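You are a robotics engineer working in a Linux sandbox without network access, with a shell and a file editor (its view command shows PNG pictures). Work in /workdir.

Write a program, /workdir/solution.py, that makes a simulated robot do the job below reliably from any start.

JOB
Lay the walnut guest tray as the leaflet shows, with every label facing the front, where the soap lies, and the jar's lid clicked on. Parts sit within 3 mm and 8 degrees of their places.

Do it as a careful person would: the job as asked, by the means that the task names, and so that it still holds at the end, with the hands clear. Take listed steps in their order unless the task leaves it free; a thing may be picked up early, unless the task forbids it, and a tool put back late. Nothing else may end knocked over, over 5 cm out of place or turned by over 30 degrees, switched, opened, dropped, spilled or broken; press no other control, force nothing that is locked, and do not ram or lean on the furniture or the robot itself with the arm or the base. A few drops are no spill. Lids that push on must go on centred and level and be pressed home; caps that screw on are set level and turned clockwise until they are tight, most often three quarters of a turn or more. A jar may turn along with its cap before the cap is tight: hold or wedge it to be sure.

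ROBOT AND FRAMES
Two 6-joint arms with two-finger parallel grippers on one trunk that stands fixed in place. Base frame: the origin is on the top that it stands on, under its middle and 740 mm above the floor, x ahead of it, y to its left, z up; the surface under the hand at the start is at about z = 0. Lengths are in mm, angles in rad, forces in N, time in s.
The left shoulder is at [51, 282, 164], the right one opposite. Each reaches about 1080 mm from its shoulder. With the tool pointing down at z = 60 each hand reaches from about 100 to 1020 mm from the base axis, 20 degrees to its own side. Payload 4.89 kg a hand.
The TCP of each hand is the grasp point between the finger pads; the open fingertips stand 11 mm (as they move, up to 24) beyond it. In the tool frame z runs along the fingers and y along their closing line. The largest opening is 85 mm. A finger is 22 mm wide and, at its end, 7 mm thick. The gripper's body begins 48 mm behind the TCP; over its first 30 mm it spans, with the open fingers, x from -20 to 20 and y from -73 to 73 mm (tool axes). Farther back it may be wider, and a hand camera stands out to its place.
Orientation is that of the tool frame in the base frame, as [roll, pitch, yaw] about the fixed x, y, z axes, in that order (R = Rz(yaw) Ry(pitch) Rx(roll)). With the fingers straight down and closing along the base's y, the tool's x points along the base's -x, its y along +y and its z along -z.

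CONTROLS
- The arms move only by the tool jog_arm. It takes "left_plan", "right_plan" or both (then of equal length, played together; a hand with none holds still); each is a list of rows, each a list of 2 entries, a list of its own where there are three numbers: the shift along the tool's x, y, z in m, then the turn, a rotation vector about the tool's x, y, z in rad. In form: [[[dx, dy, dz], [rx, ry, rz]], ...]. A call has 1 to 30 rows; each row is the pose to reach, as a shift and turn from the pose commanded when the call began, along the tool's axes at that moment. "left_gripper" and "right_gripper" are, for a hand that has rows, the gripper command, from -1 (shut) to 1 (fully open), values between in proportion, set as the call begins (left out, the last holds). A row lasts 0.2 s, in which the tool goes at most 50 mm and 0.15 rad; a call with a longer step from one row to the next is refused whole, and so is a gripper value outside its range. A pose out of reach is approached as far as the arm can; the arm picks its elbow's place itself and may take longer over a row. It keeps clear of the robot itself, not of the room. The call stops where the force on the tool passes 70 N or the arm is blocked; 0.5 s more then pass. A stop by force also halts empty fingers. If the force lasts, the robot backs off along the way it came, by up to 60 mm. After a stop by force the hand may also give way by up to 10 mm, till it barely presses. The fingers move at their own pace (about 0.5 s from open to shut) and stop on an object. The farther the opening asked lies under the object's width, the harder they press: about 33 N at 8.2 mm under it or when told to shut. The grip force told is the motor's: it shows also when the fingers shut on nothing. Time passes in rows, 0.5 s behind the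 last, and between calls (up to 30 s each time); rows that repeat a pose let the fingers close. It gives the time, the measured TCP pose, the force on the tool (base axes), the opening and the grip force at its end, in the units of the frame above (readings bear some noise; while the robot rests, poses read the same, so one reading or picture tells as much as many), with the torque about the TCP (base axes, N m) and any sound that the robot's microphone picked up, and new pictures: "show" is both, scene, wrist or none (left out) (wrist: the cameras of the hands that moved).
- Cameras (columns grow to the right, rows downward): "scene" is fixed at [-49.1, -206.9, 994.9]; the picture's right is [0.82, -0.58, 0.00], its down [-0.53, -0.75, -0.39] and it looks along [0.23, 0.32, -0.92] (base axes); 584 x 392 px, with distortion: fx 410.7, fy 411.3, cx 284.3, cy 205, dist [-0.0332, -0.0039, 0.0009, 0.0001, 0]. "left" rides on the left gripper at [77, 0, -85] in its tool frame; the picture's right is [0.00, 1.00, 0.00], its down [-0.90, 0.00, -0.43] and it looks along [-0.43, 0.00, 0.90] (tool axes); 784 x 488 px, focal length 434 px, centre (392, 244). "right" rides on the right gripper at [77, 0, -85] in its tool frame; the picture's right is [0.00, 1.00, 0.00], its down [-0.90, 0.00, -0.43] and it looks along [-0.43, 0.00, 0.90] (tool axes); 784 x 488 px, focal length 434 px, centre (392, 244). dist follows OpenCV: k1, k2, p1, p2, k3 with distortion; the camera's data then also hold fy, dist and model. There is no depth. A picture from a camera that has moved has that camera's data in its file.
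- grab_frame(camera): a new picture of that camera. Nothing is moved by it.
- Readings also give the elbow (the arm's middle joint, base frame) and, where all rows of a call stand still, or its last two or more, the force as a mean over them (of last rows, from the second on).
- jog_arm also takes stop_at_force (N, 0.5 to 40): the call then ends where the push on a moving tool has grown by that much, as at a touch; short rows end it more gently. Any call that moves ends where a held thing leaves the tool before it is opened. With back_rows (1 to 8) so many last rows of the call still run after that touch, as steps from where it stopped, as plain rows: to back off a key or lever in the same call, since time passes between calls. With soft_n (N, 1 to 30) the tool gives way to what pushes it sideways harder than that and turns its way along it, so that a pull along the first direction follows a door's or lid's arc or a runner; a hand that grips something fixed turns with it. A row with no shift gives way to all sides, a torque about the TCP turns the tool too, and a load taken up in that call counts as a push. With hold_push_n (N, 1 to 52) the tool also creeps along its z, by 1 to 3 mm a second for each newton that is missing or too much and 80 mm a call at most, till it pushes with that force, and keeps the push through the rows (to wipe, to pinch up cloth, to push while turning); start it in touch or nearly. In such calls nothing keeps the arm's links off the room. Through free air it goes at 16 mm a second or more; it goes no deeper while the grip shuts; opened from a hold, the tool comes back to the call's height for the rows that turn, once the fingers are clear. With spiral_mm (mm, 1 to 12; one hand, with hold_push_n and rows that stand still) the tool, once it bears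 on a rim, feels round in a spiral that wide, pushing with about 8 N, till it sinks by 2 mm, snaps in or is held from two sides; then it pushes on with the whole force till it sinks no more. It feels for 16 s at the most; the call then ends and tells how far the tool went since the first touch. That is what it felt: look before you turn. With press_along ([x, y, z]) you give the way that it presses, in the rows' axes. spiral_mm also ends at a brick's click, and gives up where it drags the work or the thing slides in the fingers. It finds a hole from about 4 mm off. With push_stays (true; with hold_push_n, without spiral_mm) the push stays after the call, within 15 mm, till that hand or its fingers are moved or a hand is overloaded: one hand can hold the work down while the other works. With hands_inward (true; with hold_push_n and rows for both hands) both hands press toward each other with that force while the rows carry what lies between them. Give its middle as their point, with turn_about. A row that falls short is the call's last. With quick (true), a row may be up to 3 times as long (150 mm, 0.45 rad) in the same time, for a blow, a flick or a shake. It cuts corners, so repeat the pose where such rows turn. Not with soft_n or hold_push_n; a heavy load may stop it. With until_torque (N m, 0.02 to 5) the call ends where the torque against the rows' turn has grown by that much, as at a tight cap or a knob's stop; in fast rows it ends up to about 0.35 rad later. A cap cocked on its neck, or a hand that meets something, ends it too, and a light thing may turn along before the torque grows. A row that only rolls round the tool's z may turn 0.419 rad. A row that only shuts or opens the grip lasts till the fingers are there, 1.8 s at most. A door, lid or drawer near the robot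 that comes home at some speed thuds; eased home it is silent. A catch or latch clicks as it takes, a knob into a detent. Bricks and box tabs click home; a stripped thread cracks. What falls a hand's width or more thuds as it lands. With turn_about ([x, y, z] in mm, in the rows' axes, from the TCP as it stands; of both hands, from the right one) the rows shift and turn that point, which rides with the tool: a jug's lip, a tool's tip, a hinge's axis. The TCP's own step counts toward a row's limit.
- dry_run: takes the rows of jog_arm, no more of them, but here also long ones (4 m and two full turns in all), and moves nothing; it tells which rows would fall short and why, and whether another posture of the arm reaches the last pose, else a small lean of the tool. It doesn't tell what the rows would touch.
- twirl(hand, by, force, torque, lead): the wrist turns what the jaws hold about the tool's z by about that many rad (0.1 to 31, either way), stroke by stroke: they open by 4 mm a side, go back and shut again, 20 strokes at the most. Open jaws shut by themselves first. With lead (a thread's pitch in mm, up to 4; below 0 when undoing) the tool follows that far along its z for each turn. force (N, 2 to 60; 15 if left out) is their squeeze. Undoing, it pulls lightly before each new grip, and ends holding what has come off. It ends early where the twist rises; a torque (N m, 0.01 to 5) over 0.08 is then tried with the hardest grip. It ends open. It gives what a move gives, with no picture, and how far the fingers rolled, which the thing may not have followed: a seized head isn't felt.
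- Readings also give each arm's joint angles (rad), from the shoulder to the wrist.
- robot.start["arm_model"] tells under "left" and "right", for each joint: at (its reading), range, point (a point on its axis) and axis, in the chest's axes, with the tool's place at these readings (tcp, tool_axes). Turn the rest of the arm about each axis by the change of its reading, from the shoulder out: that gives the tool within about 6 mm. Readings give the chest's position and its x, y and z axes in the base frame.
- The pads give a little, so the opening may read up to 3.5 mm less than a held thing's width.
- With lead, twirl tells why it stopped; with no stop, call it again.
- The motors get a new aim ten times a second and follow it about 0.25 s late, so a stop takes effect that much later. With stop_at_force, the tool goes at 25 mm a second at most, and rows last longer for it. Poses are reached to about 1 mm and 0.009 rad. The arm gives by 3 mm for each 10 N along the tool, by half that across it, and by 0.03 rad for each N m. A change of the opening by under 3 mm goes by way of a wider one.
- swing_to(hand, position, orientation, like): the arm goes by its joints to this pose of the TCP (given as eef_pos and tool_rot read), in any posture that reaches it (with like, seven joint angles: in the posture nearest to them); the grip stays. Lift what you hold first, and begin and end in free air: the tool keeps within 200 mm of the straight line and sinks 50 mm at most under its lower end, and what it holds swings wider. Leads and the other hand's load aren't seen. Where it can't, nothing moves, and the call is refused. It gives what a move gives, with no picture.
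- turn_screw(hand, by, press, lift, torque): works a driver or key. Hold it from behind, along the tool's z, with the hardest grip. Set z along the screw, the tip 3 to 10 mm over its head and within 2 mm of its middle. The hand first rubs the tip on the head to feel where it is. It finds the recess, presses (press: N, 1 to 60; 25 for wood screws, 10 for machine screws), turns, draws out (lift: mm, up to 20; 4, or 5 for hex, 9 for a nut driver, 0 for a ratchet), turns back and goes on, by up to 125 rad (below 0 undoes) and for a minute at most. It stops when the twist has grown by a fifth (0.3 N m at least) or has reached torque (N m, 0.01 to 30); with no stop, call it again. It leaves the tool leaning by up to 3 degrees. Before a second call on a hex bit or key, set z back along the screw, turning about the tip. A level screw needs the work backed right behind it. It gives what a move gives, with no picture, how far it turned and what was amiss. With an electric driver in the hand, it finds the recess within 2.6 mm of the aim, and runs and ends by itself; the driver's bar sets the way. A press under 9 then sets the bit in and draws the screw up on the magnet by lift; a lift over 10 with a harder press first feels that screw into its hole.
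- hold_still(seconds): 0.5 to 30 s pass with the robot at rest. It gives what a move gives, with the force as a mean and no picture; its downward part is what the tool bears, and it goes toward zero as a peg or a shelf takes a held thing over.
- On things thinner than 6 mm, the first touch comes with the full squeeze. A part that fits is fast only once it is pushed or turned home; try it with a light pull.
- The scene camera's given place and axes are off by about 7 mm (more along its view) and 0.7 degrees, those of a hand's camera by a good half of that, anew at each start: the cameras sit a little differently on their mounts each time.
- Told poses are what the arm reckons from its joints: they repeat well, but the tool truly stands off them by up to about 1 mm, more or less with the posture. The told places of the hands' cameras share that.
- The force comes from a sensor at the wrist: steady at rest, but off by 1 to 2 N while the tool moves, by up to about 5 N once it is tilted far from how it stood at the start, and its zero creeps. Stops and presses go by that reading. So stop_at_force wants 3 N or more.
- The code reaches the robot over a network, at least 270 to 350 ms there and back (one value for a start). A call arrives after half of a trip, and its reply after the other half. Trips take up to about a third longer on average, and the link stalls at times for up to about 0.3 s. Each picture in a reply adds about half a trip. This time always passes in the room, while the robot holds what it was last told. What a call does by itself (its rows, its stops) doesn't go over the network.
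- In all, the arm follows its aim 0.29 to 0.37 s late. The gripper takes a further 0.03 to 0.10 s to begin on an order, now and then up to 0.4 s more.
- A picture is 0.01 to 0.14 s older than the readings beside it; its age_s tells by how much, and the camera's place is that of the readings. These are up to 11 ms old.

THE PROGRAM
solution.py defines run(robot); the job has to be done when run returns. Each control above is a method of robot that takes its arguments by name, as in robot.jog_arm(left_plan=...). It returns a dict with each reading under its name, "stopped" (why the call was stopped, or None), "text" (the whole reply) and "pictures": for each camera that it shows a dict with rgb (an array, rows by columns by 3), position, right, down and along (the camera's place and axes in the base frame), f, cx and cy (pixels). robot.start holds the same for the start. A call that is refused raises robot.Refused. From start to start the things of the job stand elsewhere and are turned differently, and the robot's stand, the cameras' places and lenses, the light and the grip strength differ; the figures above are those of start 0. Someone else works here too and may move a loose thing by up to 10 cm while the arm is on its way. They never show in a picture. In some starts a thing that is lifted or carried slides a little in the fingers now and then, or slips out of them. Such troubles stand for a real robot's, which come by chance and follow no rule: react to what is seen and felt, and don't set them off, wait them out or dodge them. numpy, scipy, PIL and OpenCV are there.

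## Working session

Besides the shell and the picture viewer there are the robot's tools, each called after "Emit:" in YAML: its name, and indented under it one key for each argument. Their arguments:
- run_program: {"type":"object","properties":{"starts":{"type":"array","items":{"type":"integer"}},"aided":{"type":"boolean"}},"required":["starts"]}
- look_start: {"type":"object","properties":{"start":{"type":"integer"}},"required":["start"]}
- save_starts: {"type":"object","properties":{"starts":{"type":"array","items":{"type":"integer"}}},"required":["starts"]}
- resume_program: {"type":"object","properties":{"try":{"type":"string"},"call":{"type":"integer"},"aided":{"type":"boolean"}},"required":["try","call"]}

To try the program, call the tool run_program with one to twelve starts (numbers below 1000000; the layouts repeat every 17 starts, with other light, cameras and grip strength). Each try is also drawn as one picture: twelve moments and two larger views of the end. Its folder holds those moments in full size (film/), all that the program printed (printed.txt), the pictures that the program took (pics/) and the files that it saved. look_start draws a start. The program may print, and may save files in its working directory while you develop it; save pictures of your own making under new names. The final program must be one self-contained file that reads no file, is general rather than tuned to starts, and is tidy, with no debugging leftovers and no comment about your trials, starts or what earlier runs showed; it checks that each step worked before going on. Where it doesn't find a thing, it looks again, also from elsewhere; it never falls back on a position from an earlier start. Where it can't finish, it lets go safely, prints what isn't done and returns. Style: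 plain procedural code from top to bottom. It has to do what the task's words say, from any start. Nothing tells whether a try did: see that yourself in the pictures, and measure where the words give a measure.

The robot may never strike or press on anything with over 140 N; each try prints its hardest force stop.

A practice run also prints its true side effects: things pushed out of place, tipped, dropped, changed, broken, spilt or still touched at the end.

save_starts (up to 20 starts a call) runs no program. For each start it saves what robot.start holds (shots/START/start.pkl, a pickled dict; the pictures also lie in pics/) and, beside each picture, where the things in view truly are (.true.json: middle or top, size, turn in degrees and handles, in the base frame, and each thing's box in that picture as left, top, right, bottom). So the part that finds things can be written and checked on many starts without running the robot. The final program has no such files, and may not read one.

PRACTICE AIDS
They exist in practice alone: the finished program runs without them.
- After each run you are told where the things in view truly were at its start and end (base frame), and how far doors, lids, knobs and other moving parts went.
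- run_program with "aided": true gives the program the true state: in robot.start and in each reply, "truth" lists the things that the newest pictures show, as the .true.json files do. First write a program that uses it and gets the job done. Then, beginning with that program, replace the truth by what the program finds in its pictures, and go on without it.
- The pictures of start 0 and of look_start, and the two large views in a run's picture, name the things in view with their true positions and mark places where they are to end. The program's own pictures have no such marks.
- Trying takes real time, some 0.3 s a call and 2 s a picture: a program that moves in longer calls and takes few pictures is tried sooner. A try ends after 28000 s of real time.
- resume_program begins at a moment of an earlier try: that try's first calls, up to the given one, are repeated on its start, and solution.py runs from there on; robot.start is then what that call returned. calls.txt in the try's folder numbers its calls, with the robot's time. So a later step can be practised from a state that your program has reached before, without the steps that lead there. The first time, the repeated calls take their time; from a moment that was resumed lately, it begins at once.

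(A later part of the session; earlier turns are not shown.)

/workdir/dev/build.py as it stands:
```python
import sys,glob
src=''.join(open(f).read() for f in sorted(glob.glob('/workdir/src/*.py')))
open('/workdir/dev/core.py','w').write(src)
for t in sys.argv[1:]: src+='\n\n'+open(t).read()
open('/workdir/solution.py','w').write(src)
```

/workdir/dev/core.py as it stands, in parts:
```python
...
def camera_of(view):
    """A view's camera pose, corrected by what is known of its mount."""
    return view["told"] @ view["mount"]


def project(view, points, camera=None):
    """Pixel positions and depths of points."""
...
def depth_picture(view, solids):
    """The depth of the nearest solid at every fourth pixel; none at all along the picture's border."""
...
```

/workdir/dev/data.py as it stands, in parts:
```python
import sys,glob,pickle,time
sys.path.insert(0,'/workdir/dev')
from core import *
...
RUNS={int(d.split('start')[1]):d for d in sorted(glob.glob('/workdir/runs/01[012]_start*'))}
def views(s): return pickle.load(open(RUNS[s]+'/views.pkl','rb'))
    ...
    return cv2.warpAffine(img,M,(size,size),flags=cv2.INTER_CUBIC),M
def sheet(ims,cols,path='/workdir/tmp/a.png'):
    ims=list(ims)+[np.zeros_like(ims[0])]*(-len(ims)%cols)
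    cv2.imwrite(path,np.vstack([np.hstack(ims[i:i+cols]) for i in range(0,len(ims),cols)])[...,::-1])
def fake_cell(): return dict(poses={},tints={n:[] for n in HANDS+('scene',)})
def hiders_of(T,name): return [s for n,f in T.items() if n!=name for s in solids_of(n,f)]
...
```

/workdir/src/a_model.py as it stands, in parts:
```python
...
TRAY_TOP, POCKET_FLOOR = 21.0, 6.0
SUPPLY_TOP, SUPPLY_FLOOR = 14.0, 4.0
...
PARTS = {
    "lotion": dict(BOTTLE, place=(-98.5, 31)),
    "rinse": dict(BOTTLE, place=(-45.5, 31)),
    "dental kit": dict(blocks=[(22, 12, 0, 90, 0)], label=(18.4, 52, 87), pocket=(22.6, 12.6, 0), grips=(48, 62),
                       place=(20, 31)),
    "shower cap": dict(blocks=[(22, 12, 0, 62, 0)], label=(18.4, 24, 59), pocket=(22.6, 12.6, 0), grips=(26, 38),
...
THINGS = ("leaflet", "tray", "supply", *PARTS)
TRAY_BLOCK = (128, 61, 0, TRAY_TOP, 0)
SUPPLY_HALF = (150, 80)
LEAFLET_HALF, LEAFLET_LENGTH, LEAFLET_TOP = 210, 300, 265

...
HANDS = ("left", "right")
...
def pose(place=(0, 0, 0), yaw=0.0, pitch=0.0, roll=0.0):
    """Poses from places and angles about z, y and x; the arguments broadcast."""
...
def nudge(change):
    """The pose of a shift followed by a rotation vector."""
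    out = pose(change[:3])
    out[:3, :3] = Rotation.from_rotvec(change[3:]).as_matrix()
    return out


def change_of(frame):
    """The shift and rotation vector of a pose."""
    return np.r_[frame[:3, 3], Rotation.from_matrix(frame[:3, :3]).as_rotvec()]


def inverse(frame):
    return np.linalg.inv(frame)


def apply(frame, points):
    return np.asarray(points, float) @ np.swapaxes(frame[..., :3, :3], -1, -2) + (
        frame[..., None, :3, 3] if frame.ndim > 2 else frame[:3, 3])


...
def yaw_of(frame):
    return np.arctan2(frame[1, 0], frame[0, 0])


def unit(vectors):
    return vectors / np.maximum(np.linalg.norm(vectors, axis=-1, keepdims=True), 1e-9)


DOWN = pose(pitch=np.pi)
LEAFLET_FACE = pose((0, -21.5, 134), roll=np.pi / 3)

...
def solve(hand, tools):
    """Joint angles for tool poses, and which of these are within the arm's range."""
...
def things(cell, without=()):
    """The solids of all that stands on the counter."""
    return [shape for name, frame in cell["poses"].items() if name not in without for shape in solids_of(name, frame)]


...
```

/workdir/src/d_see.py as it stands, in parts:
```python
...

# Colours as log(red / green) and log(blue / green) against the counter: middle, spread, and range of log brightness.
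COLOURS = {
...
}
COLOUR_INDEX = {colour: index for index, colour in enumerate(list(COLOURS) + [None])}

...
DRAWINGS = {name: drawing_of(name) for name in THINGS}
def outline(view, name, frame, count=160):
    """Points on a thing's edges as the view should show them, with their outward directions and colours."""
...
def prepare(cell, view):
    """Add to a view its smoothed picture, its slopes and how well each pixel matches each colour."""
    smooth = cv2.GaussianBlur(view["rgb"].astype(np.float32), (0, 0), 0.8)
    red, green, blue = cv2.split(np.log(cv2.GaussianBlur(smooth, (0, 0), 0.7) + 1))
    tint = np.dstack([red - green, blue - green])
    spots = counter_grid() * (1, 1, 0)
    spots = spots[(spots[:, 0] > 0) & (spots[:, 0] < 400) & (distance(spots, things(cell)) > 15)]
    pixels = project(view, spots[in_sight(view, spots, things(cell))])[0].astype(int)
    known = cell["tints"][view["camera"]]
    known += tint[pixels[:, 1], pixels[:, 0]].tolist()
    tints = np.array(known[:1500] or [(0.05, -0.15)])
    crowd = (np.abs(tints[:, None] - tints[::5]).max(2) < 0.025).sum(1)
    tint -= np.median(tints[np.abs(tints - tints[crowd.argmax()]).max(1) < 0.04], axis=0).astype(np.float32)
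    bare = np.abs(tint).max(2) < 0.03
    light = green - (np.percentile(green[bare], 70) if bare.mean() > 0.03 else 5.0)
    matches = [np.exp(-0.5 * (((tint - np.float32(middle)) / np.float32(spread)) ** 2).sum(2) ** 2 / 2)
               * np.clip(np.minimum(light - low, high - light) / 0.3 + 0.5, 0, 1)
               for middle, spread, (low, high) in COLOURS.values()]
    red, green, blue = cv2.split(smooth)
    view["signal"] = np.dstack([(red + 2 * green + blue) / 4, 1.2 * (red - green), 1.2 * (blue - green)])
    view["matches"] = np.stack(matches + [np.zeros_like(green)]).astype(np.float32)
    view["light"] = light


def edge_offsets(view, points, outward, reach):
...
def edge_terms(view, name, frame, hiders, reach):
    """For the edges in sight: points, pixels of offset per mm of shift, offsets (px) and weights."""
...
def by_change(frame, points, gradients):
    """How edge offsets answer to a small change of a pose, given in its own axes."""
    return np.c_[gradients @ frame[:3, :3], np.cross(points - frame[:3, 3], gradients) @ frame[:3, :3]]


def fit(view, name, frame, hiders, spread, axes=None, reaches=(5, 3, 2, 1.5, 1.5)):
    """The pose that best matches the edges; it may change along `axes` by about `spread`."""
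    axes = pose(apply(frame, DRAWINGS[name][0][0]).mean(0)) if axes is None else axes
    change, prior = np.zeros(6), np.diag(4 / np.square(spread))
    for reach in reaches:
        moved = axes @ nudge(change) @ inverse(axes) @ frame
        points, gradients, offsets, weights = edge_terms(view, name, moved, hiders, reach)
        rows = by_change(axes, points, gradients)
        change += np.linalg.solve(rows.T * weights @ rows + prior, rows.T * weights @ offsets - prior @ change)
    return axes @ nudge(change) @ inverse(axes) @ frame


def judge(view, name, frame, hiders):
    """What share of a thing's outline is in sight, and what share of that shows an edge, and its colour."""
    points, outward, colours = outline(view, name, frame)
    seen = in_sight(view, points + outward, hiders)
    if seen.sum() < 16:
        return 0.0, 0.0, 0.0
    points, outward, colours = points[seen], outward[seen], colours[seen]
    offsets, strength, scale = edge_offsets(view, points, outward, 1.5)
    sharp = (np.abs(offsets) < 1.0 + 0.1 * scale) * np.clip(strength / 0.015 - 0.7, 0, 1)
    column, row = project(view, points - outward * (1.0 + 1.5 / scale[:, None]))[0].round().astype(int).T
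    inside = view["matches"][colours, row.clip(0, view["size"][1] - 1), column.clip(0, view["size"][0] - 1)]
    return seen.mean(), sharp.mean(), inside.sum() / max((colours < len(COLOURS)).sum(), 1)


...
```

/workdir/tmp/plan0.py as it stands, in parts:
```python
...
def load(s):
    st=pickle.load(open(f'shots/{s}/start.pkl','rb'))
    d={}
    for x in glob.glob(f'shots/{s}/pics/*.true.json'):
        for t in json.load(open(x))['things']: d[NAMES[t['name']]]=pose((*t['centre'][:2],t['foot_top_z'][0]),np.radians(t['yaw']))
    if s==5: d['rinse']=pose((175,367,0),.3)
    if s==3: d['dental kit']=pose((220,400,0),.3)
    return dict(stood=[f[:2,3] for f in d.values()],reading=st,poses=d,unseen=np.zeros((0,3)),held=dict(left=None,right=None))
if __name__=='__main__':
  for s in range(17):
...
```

```bash
cd /workdir && python - <<'E'
p='src/d_see.py'; s=open(p).read()
a=s.index('# Colours as log'); b=s.index('COLOUR_INDEX')
s=s[:a]+'''# Colours against the counter's, as log(red / green) and log(blue / green): the middle, the spread, how the
# second goes with the first, and the range of log brightness.
COLOURS = {
    "white": ((-0.045, 0.095), (0.04, 0.045), 0, (-0.8, 1.0)),
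    "black": ((-0.04, 0.1), (0.1, 0.14), 0, (-4.0, -0.7)),
    "tray": ((0.28, -0.15), (0.25, 0.075), -1, (-3.5, -0.35)),
    "lotion": ((0.04, -0.1), (0.06, 0.05), 0, (-1.3, 0.6)),
    "rinse": ((-0.75, 0.08), (0.36, 0.15), 0, (-2.0, 0.4)),
    "dental kit": ((-0.34, 0.53), (0.16, 0.2), 0, (-2.0, 0.4)),
    "shower cap": ((0.37, 0.16), (0.1, 0.09), 0, (-1.4, 0.4)),
    "soap": ((0.12, -0.7), (0.09, 0.2), 0, (-1.4, 0.5)),
    "lid": ((0.18, -0.31), (0.06, 0.09), 0, (-1.2, 0.4)),
}
'''+s[b:]
a=s.index('    matches = [np.exp'); b=s.index('    red, green, blue = cv2.split(smooth)')
s=s[:a]+'''    matches = []
    for middle, spread, slant, (low, high) in COLOURS.values():
        redder, bluer = cv2.split(tint - np.float32(middle))
        off = (redder / spread[0]) ** 2 + ((bluer - slant * redder) / spread[1]) ** 2
        matches.append(np.exp(-off * off / 4) * np.clip(np.minimum(light - low, high - light) / 0.3 + 0.5, 0, 1))
'''+s[b:]
s=s.replace('''    view["light"] = light
''','''    view["light"] = light
    view["depths"] = depth_picture(view, view["blockers"])
''')
a=s.index('def fit('); b=s.index('def judge(')
s=s[:a]+'''def fit(views, name, frame, hiders, spread, axes=None, reaches=(4, 3, 2, 1.5, 1.5)):
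    """The pose that best matches the edges in these views; it may change along `axes` by about `spread`."""
    axes = pose(apply(frame, DRAWINGS[name][0][0]).mean(0)) if axes is None else axes
    change, prior = np.zeros(6), np.diag(4 / np.square(spread))
    for reach in reaches:
        moved = axes @ nudge(change) @ inverse(axes) @ frame
        points, gradients, offsets, weights = map(np.concatenate, zip(*(
            edge_terms(view, name, moved, hiders, reach) for view in views)))
        rows = by_change(axes, points, gradients)
        change += np.linalg.solve(rows.T * weights @ rows + prior, rows.T * weights @ offsets - prior @ change)
    return axes @ nudge(change) @ inverse(axes) @ frame


'''+s[b:]
open(p,'w').write(s)
p='src/a_model.py'; s=open(p).read()
s=s.replace("LEAFLET_HALF, LEAFLET_LENGTH, LEAFLET_TOP = 210, 300, 265","LEAFLET_HALF, LEAFLET_LENGTH, LEAFLET_TOP = 210, 302, 265").replace("LEAFLET_FACE = pose((0, -21.5, 134)","LEAFLET_FACE = pose((0, -21, 134.5)")
open(p,'w').write(s)
E
cat > src/e_find.py <<'E'


# ---------------------------------------------------------------------------------- finding things

SIGHT_RANGE = 720.0
SEARCH_STEP = dict.fromkeys(PARTS, 4.0) | {"tray": 12.0, "supply": 12.0, "leaflet": 16.0}
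LOOKS_THE_SAME = {"lotion": 4, "rinse": 4, "tray": 1, "leaflet": 1, "jar": 0, "lid": 0}
STANDING = np.array([6, 6, 2, 0.006, 0.006, 0.2])


def middle_of(name, frame):
    return apply(frame, DRAWINGS[name][0][0].mean(0))


def turn_step(name):
    """The turn that moves a thing's far corners by about a search step."""
    return 1.5 * SEARCH_STEP[name] / np.linalg.norm(DRAWINGS[name][0][0][:, :2], axis=1).max()


def depths_without(cell, view, name):
    return np.minimum(view["depths"], depth_picture(view, things(cell, [name])))


def sweep(view, name, frame, shifts, depths, blur):
    """How well a view shows a thing at `frame` moved by each of the shifts, give or take `blur` mm."""
    points, outward, colours = outline(view, name, frame, 64 if name in PARTS else 140)
    if len(points) == 0:
        return np.zeros(len(shifts))
    across = project(view, points + outward)[0] - project(view, points)[0]
    across = across * blur + unit(across) * 1.2
    pixels, depth = project(view, points + shifts[:, None])
    limit = np.subtract(view["size"], 1)
    inner, outer = (np.clip(pixels + side * across + 0.5, 0, limit).astype(int) @ (1, view["size"][0]) for side in (-1, 1))
    column, row = np.moveaxis(np.clip(pixels / 4 + 0.5, 0, limit // 4).astype(int), -1, 0)
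    seen = (depth > 20) & (depth < depths[row, column] + 3)
    signal, matches = view["signal"].reshape(-1, 3), view["matches"].reshape(len(COLOUR_INDEX), -1)
    first, second = signal[inner], signal[outer]
    contrast = np.linalg.norm(first - second, axis=-1) / ((first[..., 0] + second[..., 0]) / 2 + 25)
    merit = contrast / (contrast + 0.12) + matches[colours, inner] - 0.8 * matches[colours, outer]
    return (seen * merit).sum(1) / (0.6 * seen.sum(1) + 0.4 * len(points))


def home_in(view, name, frame, depths, reach):
    """The best pose of a thing that may have moved on the level by `reach` mm and turned a little."""
    round_and_upright = LOOKS_THE_SAME.get(name) == 0 and abs(frame[2, 2]) > 0.99
    while reach > 1.5:
        step = reach / 3
        shifts = np.pad(np.mgrid[-3:4, -3:4].reshape(2, -1).T * step, ((0, 0), (0, 1)))
        turns = np.array([0] if round_and_upright else [0, -1, 1, -2, 2]) * turn_step(name) * step / SEARCH_STEP[name]
        middle = pose(middle_of(name, frame))
        frames = middle @ pose(yaw=turns) @ inverse(middle) @ frame
        scores = np.array([sweep(view, name, turned, shifts, depths, 0.6 * step) for turned in frames])
        turn, shift = np.unravel_index(np.argmax(scores - 1e-3 * np.linalg.norm(shifts, axis=1) / step), scores.shape)
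        frame, reach = pose(shifts[shift]) @ frames[turn], step
    return frame


def ground(cell, name, spots):
    """The heights on which a thing would rest at these spots."""
    heights = np.zeros(len(spots))
    for base, half, height in (("supply", SUPPLY_HALF, SUPPLY_FLOOR), ("tray", TRAY_BLOCK[:2], TRAY_TOP)):
        if name in PARTS and base in cell["poses"]:
            heights[(np.abs(apply(inverse(cell["poses"][base]), spots)[:, :2]) < half).all(1)] = height
    return heights


def rests(name):
    """The ways in which a thing may rest on a level top, as far as its outline tells them apart."""
    sides = LOOKS_THE_SAME.get(name, 2)
    period = 2 * np.pi / max(sides, 1)
    return pose(yaw=np.linspace(0, period, int(period / turn_step(name)) + 1 if sides else 1, endpoint=False))


def proposals(cell, view, name, depths):
    """The most promising poses of a thing anywhere on the counter."""
    step, eye = SEARCH_STEP[name], camera_of(view)[:3, 3]
    spots = np.pad(np.mgrid[-260:620:step, -620:620:step].reshape(2, -1).T, ((0, 0), (0, 1)))
    spots[:, 2] = ground(cell, name, spots)
    spots = spots[np.linalg.norm(spots - eye, axis=1) < (SIGHT_RANGE if name in PARTS and view["camera"] in HANDS else 2000)]
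    patches = [(corners.mean(0), cv2.distanceTransform(np.uint8(view["matches"][COLOUR_INDEX[colour]] < 0.6), cv2.DIST_L2, 3))
               for corners, colour, _ in DRAWINGS[name] if colour]
    found = []
    for rest in rests(name):
        chosen = spots
        for middle, gaps in patches:
            pixels, depth = project(view, chosen + apply(rest, middle))
            column, row = np.clip(pixels, 0, np.subtract(view["size"], 1)).astype(int).T
            gap = (gaps[row, column] + np.linalg.norm(pixels - np.c_[column, row], axis=1)) * depth / view["focal"][0]
            chosen = chosen[(depth > 20) & (gap < 3.5 * step) & ((name not in PARTS) | (depth < depths[row // 4, column // 4]))]
        tiles = chosen[:, :2] // (16 * step) @ (1, 1000)
        for tile in np.unique(tiles):
            centre = chosen[tiles == tile].mean(0)
            scores = sweep(view, name, pose(centre) @ rest, chosen[tiles == tile] - centre, depths, 0.7 * step)
            found.append((scores.max(), pose(chosen[tiles == tile][scores.argmax()]) @ rest))
    best = []
    for score, frame in sorted(found, key=lambda entry: -entry[0]):
        if len(best) < 4 and score > 0.25 and all(np.abs(change_of(inverse(frame) @ other) / np.repeat(
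                [step, turn_step(name)], 3)).max() > 2.5 for other in best):
            best.append(frame)
    return best


def refine(cell, view, name, frame, depths, reach):
    """A thing's pose near `frame`, with what `judge` says of it."""
    hiders = things(cell, [name])
    frame = fit([view], name, home_in(view, name, frame, depths, reach), hiders, STANDING * (1, 1, 3, 1, 1, 1))
    return frame, judge(view, name, frame, hiders)
E
mv src/e_search.py src/f_search.py; mv src/f_plan.py src/g_plan.py; sed -i '/^SIGHT_RANGE/,+2d' src/f_search.py; python dev/build.py
cat > tmp/det.py <<'E'
import sys; sys.path.insert(0,'/workdir/dev')
from data import *
from multiprocessing import Pool
cv2.setNumThreads(1)
def err(name,f,t):
    d=change_of(inverse(t)@f); n=LOOKS_THE_SAME.get(name,2); p=2*np.pi/max(n,1)
    return np.hypot(*d[:2]), (0 if n==0 else abs((yaw_of(inverse(t)@f)+p/2)%p-p/2)*57.3)
def job(s):
    V=views(s); cell=fake_cell(); out=[]
    for i,v in enumerate(V[:7]):
        if v['tag'] not in('start','search'): continue
        T=v['T']; cell['poses']={}; prepare(cell,v)
        for n in THINGS:
            cell['poses']={k:T[k] for k in THINGS[:3][:THINGS.index(n)]}
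            t=time.time(); depths=depths_without(cell,v,n)
            R=[refine(cell,v,n,f,depths,SEARCH_STEP[n]*1.2) for f in proposals(cell,v,n,depths)]
            vis=judge(v,n,T[n],hiders_of(T,n))[0] if n in T else -1
            out.append(dict(s=s,i=i,n=n,cam=v['camera'],vis=vis,t=time.time()-t,rng=np.linalg.norm(camera_of(v)[:3,3]-T[n][:3,3]),R=[(f,j,err(n,f,T[n])) for f,j in R]))
    return out
if __name__=='__main__':
    S=[int(a) for a in sys.argv[1:]] or sorted(RUNS)
    with Pool(2) as p: out=sum(p.map(job,S,1),[])
    pickle.dump(out,open('/workdir/tmp/det.pkl','wb'))
E
export OMP_NUM_THREADS=1 OPENBLAS_NUM_THREADS=1; time python tmp/det.py 0 6; python - <<'E'
import pickle,numpy as np
np.set_printoptions(suppress=True,precision=2,linewidth=170)
for o in pickle.load(open('/workdir/tmp/det.pkl','rb')):
    if o['s']==6: print(o['i'],o['n'][:6],round(o['vis'],2),round(o['t'],1),*[np.r_[j,np.round(e)] for f,j,e in o['R'][:2]])
E
```

```text
0 leafle 0.94 2.5 [0.94 1.   0.91 8.   0.  ] [  0.71   0.42   0.6  477.   156.  ]
0 tray 0.81 2.1 [0.84 1.   0.9  5.   1.  ] [  0.8    0.69   0.9    5.   179.  ]
0 supply 0.71 2.2 [0.75 0.77 0.9  5.   1.  ] [  0.77   0.58   0.64 100.    90.  ]
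0 lotion 1.0 0.1 [  0.88   0.34   0.37 850.    17.  ] [  1.     0.33   0.39 853.    14.  ]
0 rinse 1.0 0.1 [ 1.    0.89  0.55  7.   12.  ] [ 1.    0.86  0.53  8.   21.  ]
0 dental 1.0 0.2 [1.   0.84 0.59 7.   7.  ] [1.   0.87 0.52 5.   5.  ]
0 shower 1.0 0.2 [1.   0.99 0.73 5.   1.  ] [1.   0.99 0.72 5.   1.  ]
0 soap 0.15 0.1 [ 0.64  0.43  0.   42.   41.  ] [ 0.62  0.57  0.   43.    2.  ]
0 jar 1.0 0.2 [  1.     0.42   0.23 200.     0.  ] [ 0.98  0.42  0.99 43.    0.  ]
0 lid 1.0 0.0 [1.   1.   0.61 3.   0.  ] [1.   1.   0.63 3.   0.  ]
1 leafle 0.0 0.4 [  0.   0.   0. 582. 173.] [  0.   0.   0. 550. 138.]
1 tray 0.0 0.6 [  0.86   0.17   0.06 875.   149.  ] [  0.93   0.13   0.06 715.    62.  ]
1 supply 0.0 0.3 [  0.85   0.15   0.52 617.    34.  ] [  0.85   0.11   0.48 606.    27.  ]
1 lotion 0.0 0.0
1 rinse 0.0 0.0
1 dental 0.0 0.0
1 shower 0.0 0.0
1 soap 0.0 0.0
1 jar 0.0 0.1 [  1.     0.23   0.43 584.     0.  ] [  0.97   0.24   0.37 496.     0.  ]
1 lid 0.0 0.0
2 leafle 0.31 0.6 [  0.63   0.59   0.39  68.   180.  ] [  0.76   0.39   0.5  128.   179.  ]
2 tray 0.0 0.9
2 supply 0.0 0.5
2 lotion 0.0 0.0
2 rinse 0.0 0.0
2 dental 0.0 0.0
2 shower 0.0 0.0
2 soap 0.0 0.0
2 jar 0.0 0.0
2 lid 0.0 0.0
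3 leafle 0.54 1.0 [0.55 1.   0.88 3.   0.  ] [ 0.4   0.56  0.92 57.    0.  ]
3 tray 0.92 2.3 [0.93 1.   0.68 4.   0.  ] [  0.91   0.5    0.69   4.   180.  ]
3 supply 0.91 1.1 [0.94 0.92 0.65 5.   0.  ] [ 1.    0.3   0.38 20.   10.  ]
3 lotion 0.0 0.2 [  0.86   0.39   0.2  387.     1.  ] [  1.     0.31   0.19 528.    16.  ]
3 rinse 0.6 0.1 [0.62 0.88 0.53 3.   3.  ] [0.62 0.85 0.53 2.   4.  ]
3 dental 1.0 0.1 [1.   0.99 0.58 5.   0.  ] [1.   0.99 0.59 5.   0.  ]
3 shower 0.86 0.1 [0.65 1.   0.89 2.   2.  ] [0.66 1.   0.89 2.   2.  ]
3 soap 0.84 0.2 [0.45 1.   0.85 4.   1.  ] [0.46 0.99 0.78 3.   1.  ]
3 jar 1.0 0.1 [  1.     0.4    0.13 190.     0.  ] [1.   0.88 0.88 1.   0.  ]
3 lid 1.0 0.0 [0.88 0.9  0.74 3.   0.  ] [ 1.    0.29  0.38 14.    0.  ]
4 leafle 0.0 1.1 [  0.58   0.53   0.52 452.   176.  ] [  0.73   0.25   0.49 551.   120.  ]
4 tray 0.69 1.9 [0.7  1.   0.72 7.   0.  ] [  0.69   0.56   0.68   5.   180.  ]
4 supply 0.81 1.4 [1.   0.77 0.61 7.   0.  ] [  0.74   0.63   0.58 425.     4.  ]
4 lotion 1.0 0.2 [ 1.    0.79  0.71  5.   15.  ] [ 1.    0.74  0.7   6.   32.  ]
4 rinse 0.0 0.0
4 dental 1.0 0.2 [1.   1.   0.79 6.   1.  ] [ 1.    0.6   0.59  8.   24.  ]
4 shower 0.84 0.2 [0.8  1.   0.94 4.   2.  ] [0.71 1.   0.96 4.   2.  ]
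4 soap 0.78 0.2 [0.62 1.   0.77 3.   3.  ] [ 0.72  0.44  0.6   5.   24.  ]
4 jar 1.0 0.1 [0.86 0.57 0.96 2.   0.  ] [  0.97   0.29   0.75 132.     0.  ]
4 lid 1.0 0.1 [0.77 0.99 0.5  3.   0.  ] [ 1.    0.28  0.38 10.    0.  ]
real	0m31.953s
user	0m53.693s
sys	0m0.335s
```

```bash
cd /workdir && sed -i "s/cell\['poses'\]={k:T\[k\] for k in THINGS\[:3\]\[:THINGS.index(n)\]}/cell['poses']={k:T[k] for k in (THINGS[:3][:THINGS.index(n)] if n!='jar' else [k for k in T if k not in('jar','lotion')])}/" tmp/det.py && export OMP_NUM_THREADS=1 OPENBLAS_NUM_THREADS=1; time python tmp/det.py; cat > tmp/det2.py <<'E'
import pickle,numpy as np,matplotlib; matplotlib.use('Agg'); import matplotlib.pyplot as plt
O=pickle.load(open('/workdir/tmp/det.pkl','rb'))
names=list(dict.fromkeys(o['n'] for o in O))
fig,ax=plt.subplots(2,5,figsize=(18,8))
for a,n in zip(ax.flat,names):
    for o in O:
        if o['n']!=n: continue
        R=[r for r in o['R'] if r[1][0]>.45]
        ok=lambda e:e[0]<20 and (e[1]<8 or n not in names[:3])
        if not R:
            if o['vis']>.7: a.plot(0,np.random.rand(),'bx')
            continue
        f,j,e=max(R,key=lambda r:r[1][1]+.3*r[1][2]+.3*r[1][0])
        a.plot(j[1],j[2],('g' if ok(e) else 'r')+('^' if o['cam']=='scene' else 'o'),ms=10*j[0]**2,alpha=.6)
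    a.set_title(n); a.set_xlim(-.05,1.05); a.set_ylim(-.05,1.05); a.grid()
plt.tight_layout(); plt.savefig('/workdir/tmp/a.png',dpi=80)
E
python tmp/det2.py
```

```text
real	4m56.278s
user	9m25.501s
sys	0m1.701s
Traceback (most recent call last):
  File "/workdir/tmp/det2.py", line 1, in <module>
    import pickle,numpy as np,matplotlib; matplotlib.use('Agg'); import matplotlib.pyplot as plt
    ^^^^^^^^^^^^^^^^^^^^^^^^^^^^^^^^^^^^
ModuleNotFoundError: No module named 'matplotlib'
```

```bash
cd /workdir && cat >> dev/data.py <<'E'
def scatter(panels,path='/workdir/tmp/a.png',size=300):
    ims=[]
    for title,pts in panels.items():
        im=np.full((size+20,size+20,3),255,np.uint8)
        for k in range(11): im[10+k*size//10,10:-10]=im[10:-10,10+k*size//10]=220
        for x,y,r,c in pts: cv2.circle(im,(10+int(np.clip(x,0,1)*size),10+int((1-np.clip(y,0,1))*size)),int(r),c,1,cv2.LINE_AA)
        cv2.putText(im,title,(14,28),0,.6,(0,0,0)); ims.append(im)
    sheet(ims,5,path)
E
cat > tmp/det2.py <<'E'
import sys; sys.path.insert(0,'/workdir/dev')
from data import *
O=pickle.load(open('/workdir/tmp/det.pkl','rb'))
P={}
for n in THINGS:
    P[n]=[]
    for o in O:
        if o['n']!=n: continue
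        R=[r for r in o['R'] if r[1][0]>.45]
        ok=lambda e:e[0]<20 and (e[1]<8 or n in PARTS)
        if not R:
            if o['vis']>.7: P[n].append((0,np.random.rand(),3,(0,0,255)))
            continue
        f,j,e=max(R,key=lambda r:r[1][1]+.3*r[1][2]+.3*r[1][0])
        P[n].append((j[1],j[2],7*j[0]**2,((0,160,0) if o['cam']!='scene' else (0,200,220)) if ok(e) else (255,0,0) if o['cam']!='scene' else (255,0,255)))
scatter(P)
E
python tmp/det2.py
```

```text
(no output)
```

View /workdir/tmp/a.png

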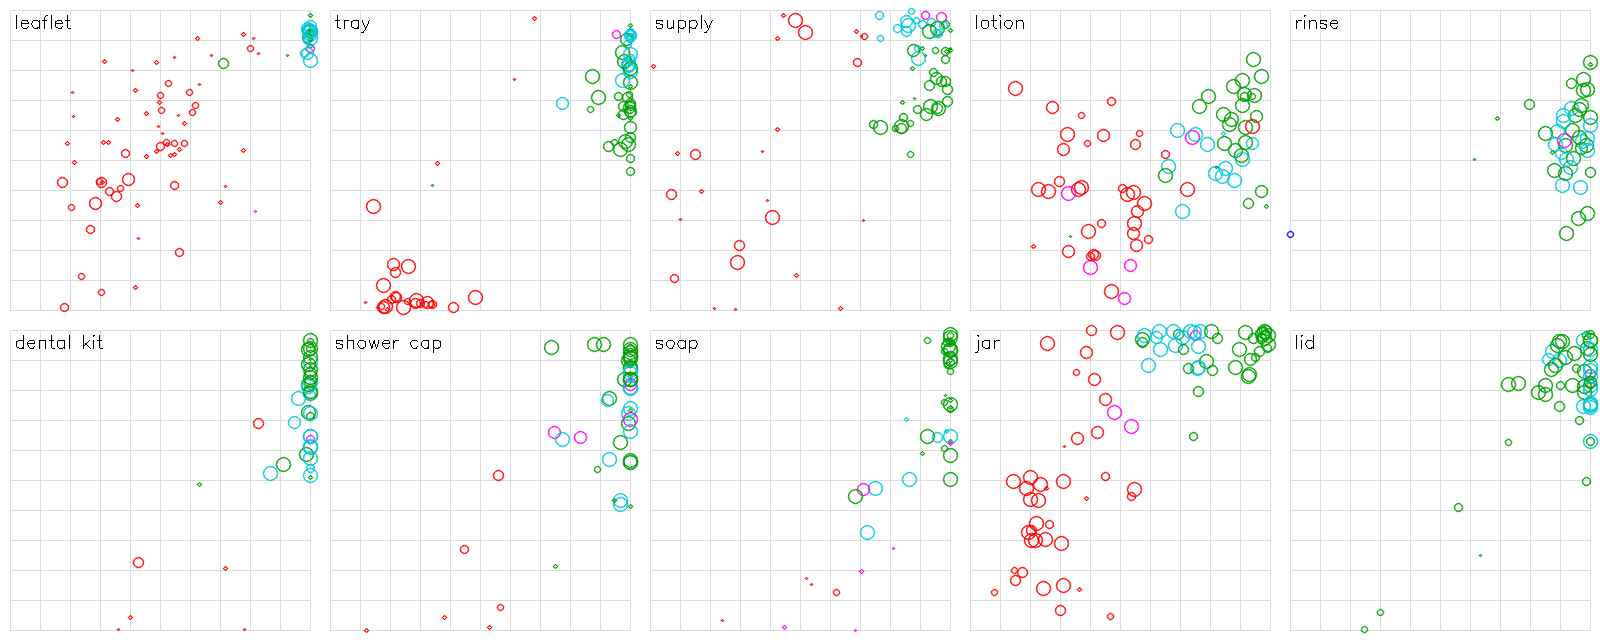

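```bash
cd /workdir && grep -h "heard" runs/01[012]*/log.txt | cut -c1-200 | sed 's/^  ! [0-9]* [0-9.]*//' | sort | uniq -c | sort -rn | head -12; grep -h -B3 -A1 "DROPPED" runs/01[012]*/log.txt | grep -v TILT | cut -c1-170 | head -40; grep -h "  ! " runs/01[012]*/log.txt | sed 's/^  ! [0-9]* [0-9.]*//; s/[0-9.]\+/N/g' | cut -c1-220| sort | uniq -c | sort -rn | head -12
```

```text
     10  ['heard: snap']
      2  ['heard: thud', 'stopped in row 8 (left hand): the held thing left the tool; the commanded pose is now the measured one']
      1  ['the right tool went since the first touch: [-0.3, 0.0, -0.7]', 'heard: snap', 'stopped in row 2 (right hand): it sank and bears again, or is held from two sides; the commanded pose is 
      1  ['heard: thud', 'stopped in row 5 (left hand): the held thing left the tool; the commanded pose is now the measured one']
  ! 96 223.8 ['stopped in row 5 (left hand): the held thing left the tool; the commanded pose is now the measured one']
  TROUBLE lift stopped in row 5 (left hand): the held thing left the tool; the commanded pose is now the measured one
  DROPPED [([338.0, -81.0, 15.0], 0.0, 90, [0.0, 30.0])]
--
  ! 118 265.5 ['heard: thud', 'stopped in row 8 (left hand): the held thing left the tool; the commanded pose is now the measured one']
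  TROUBLE the left arm stopped on its way: stopped in row 8 (left hand): the held thing left the tool; the commanded pose is now t
  DROPPED [([-8.0, 89.0, 45.0], -122.0, 0, [0.0, 90.0])]
dental kit 278.9 ('left', np.float64(0.98), False)
--
  ! 178 391.6 ['heard: thud', 'stopped in row 8 (left hand): the held thing left the tool; the commanded pose is now the measured one']
  TROUBLE the left arm stopped on its way: stopped in row 8 (left hand): the held thing left the tool; the commanded pose is now t
  DROPPED [([253.0, -139.0, 31.0], 161.0, 0, [0.0, 62.0])]
shower cap 401.8 ('left', np.float64(0.58), False)
--
  grip right 36 35.8 18.1 [-1.1 -0.7 -0.6]
  ! 205 432.6 ['stopped in row 5 (right hand): the held thing left the tool; the commanded pose is now the measured one']
  TROUBLE lift stopped in row 5 (right hand): the held thing left the tool; the commanded pose is now the measured one
  DROPPED [([127.0, 268.0, 19.0], -90.0, 0, [4.0, 34.0])]
soap 445.9 ('right', np.float64(1.99), True)
     10  ['heard: snap']
      5  ["stopped in row N (right hand): the force on the tool changed by as much as was asked; the commanded pose now lies on the row's line, as far along as the tool got"]
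      4  ['the right tool went since the first touch: [-N, -N, N]']
      4  ['stopped in row N (left hand): the held thing left the tool; the commanded pose is now the measured one']
      3  ['the right tool went since the first touch: [-N, N, N]']
      3  ['the left tool went since the first touch: [-N, -N, N]']
      3  ['heard: thud', 'stopped in row N (left hand): the held thing left the tool; the commanded pose is now the measured one']
      3  ["stopped in row N (left hand): the force on the tool changed by as much as was asked; the commanded pose now lies on the row's line, as far along as the tool got"]
      2  ['the right tool went since the first touch: [N, N, -N]', 'stopped in row N (right hand): it sank and bears again, or is held from two sides; the commanded pose is now the measured one']
      2  ['the right tool went since the first touch: [-N, N, -N]']
      2  ['the right forearm leant on something, up to N N']
      2  ['the left tool went since the first touch: [N, -N, -N]', 'stopped in row N (left hand): it sank and bears again, or is held from two sides; the commanded pose is now the measured one']
```

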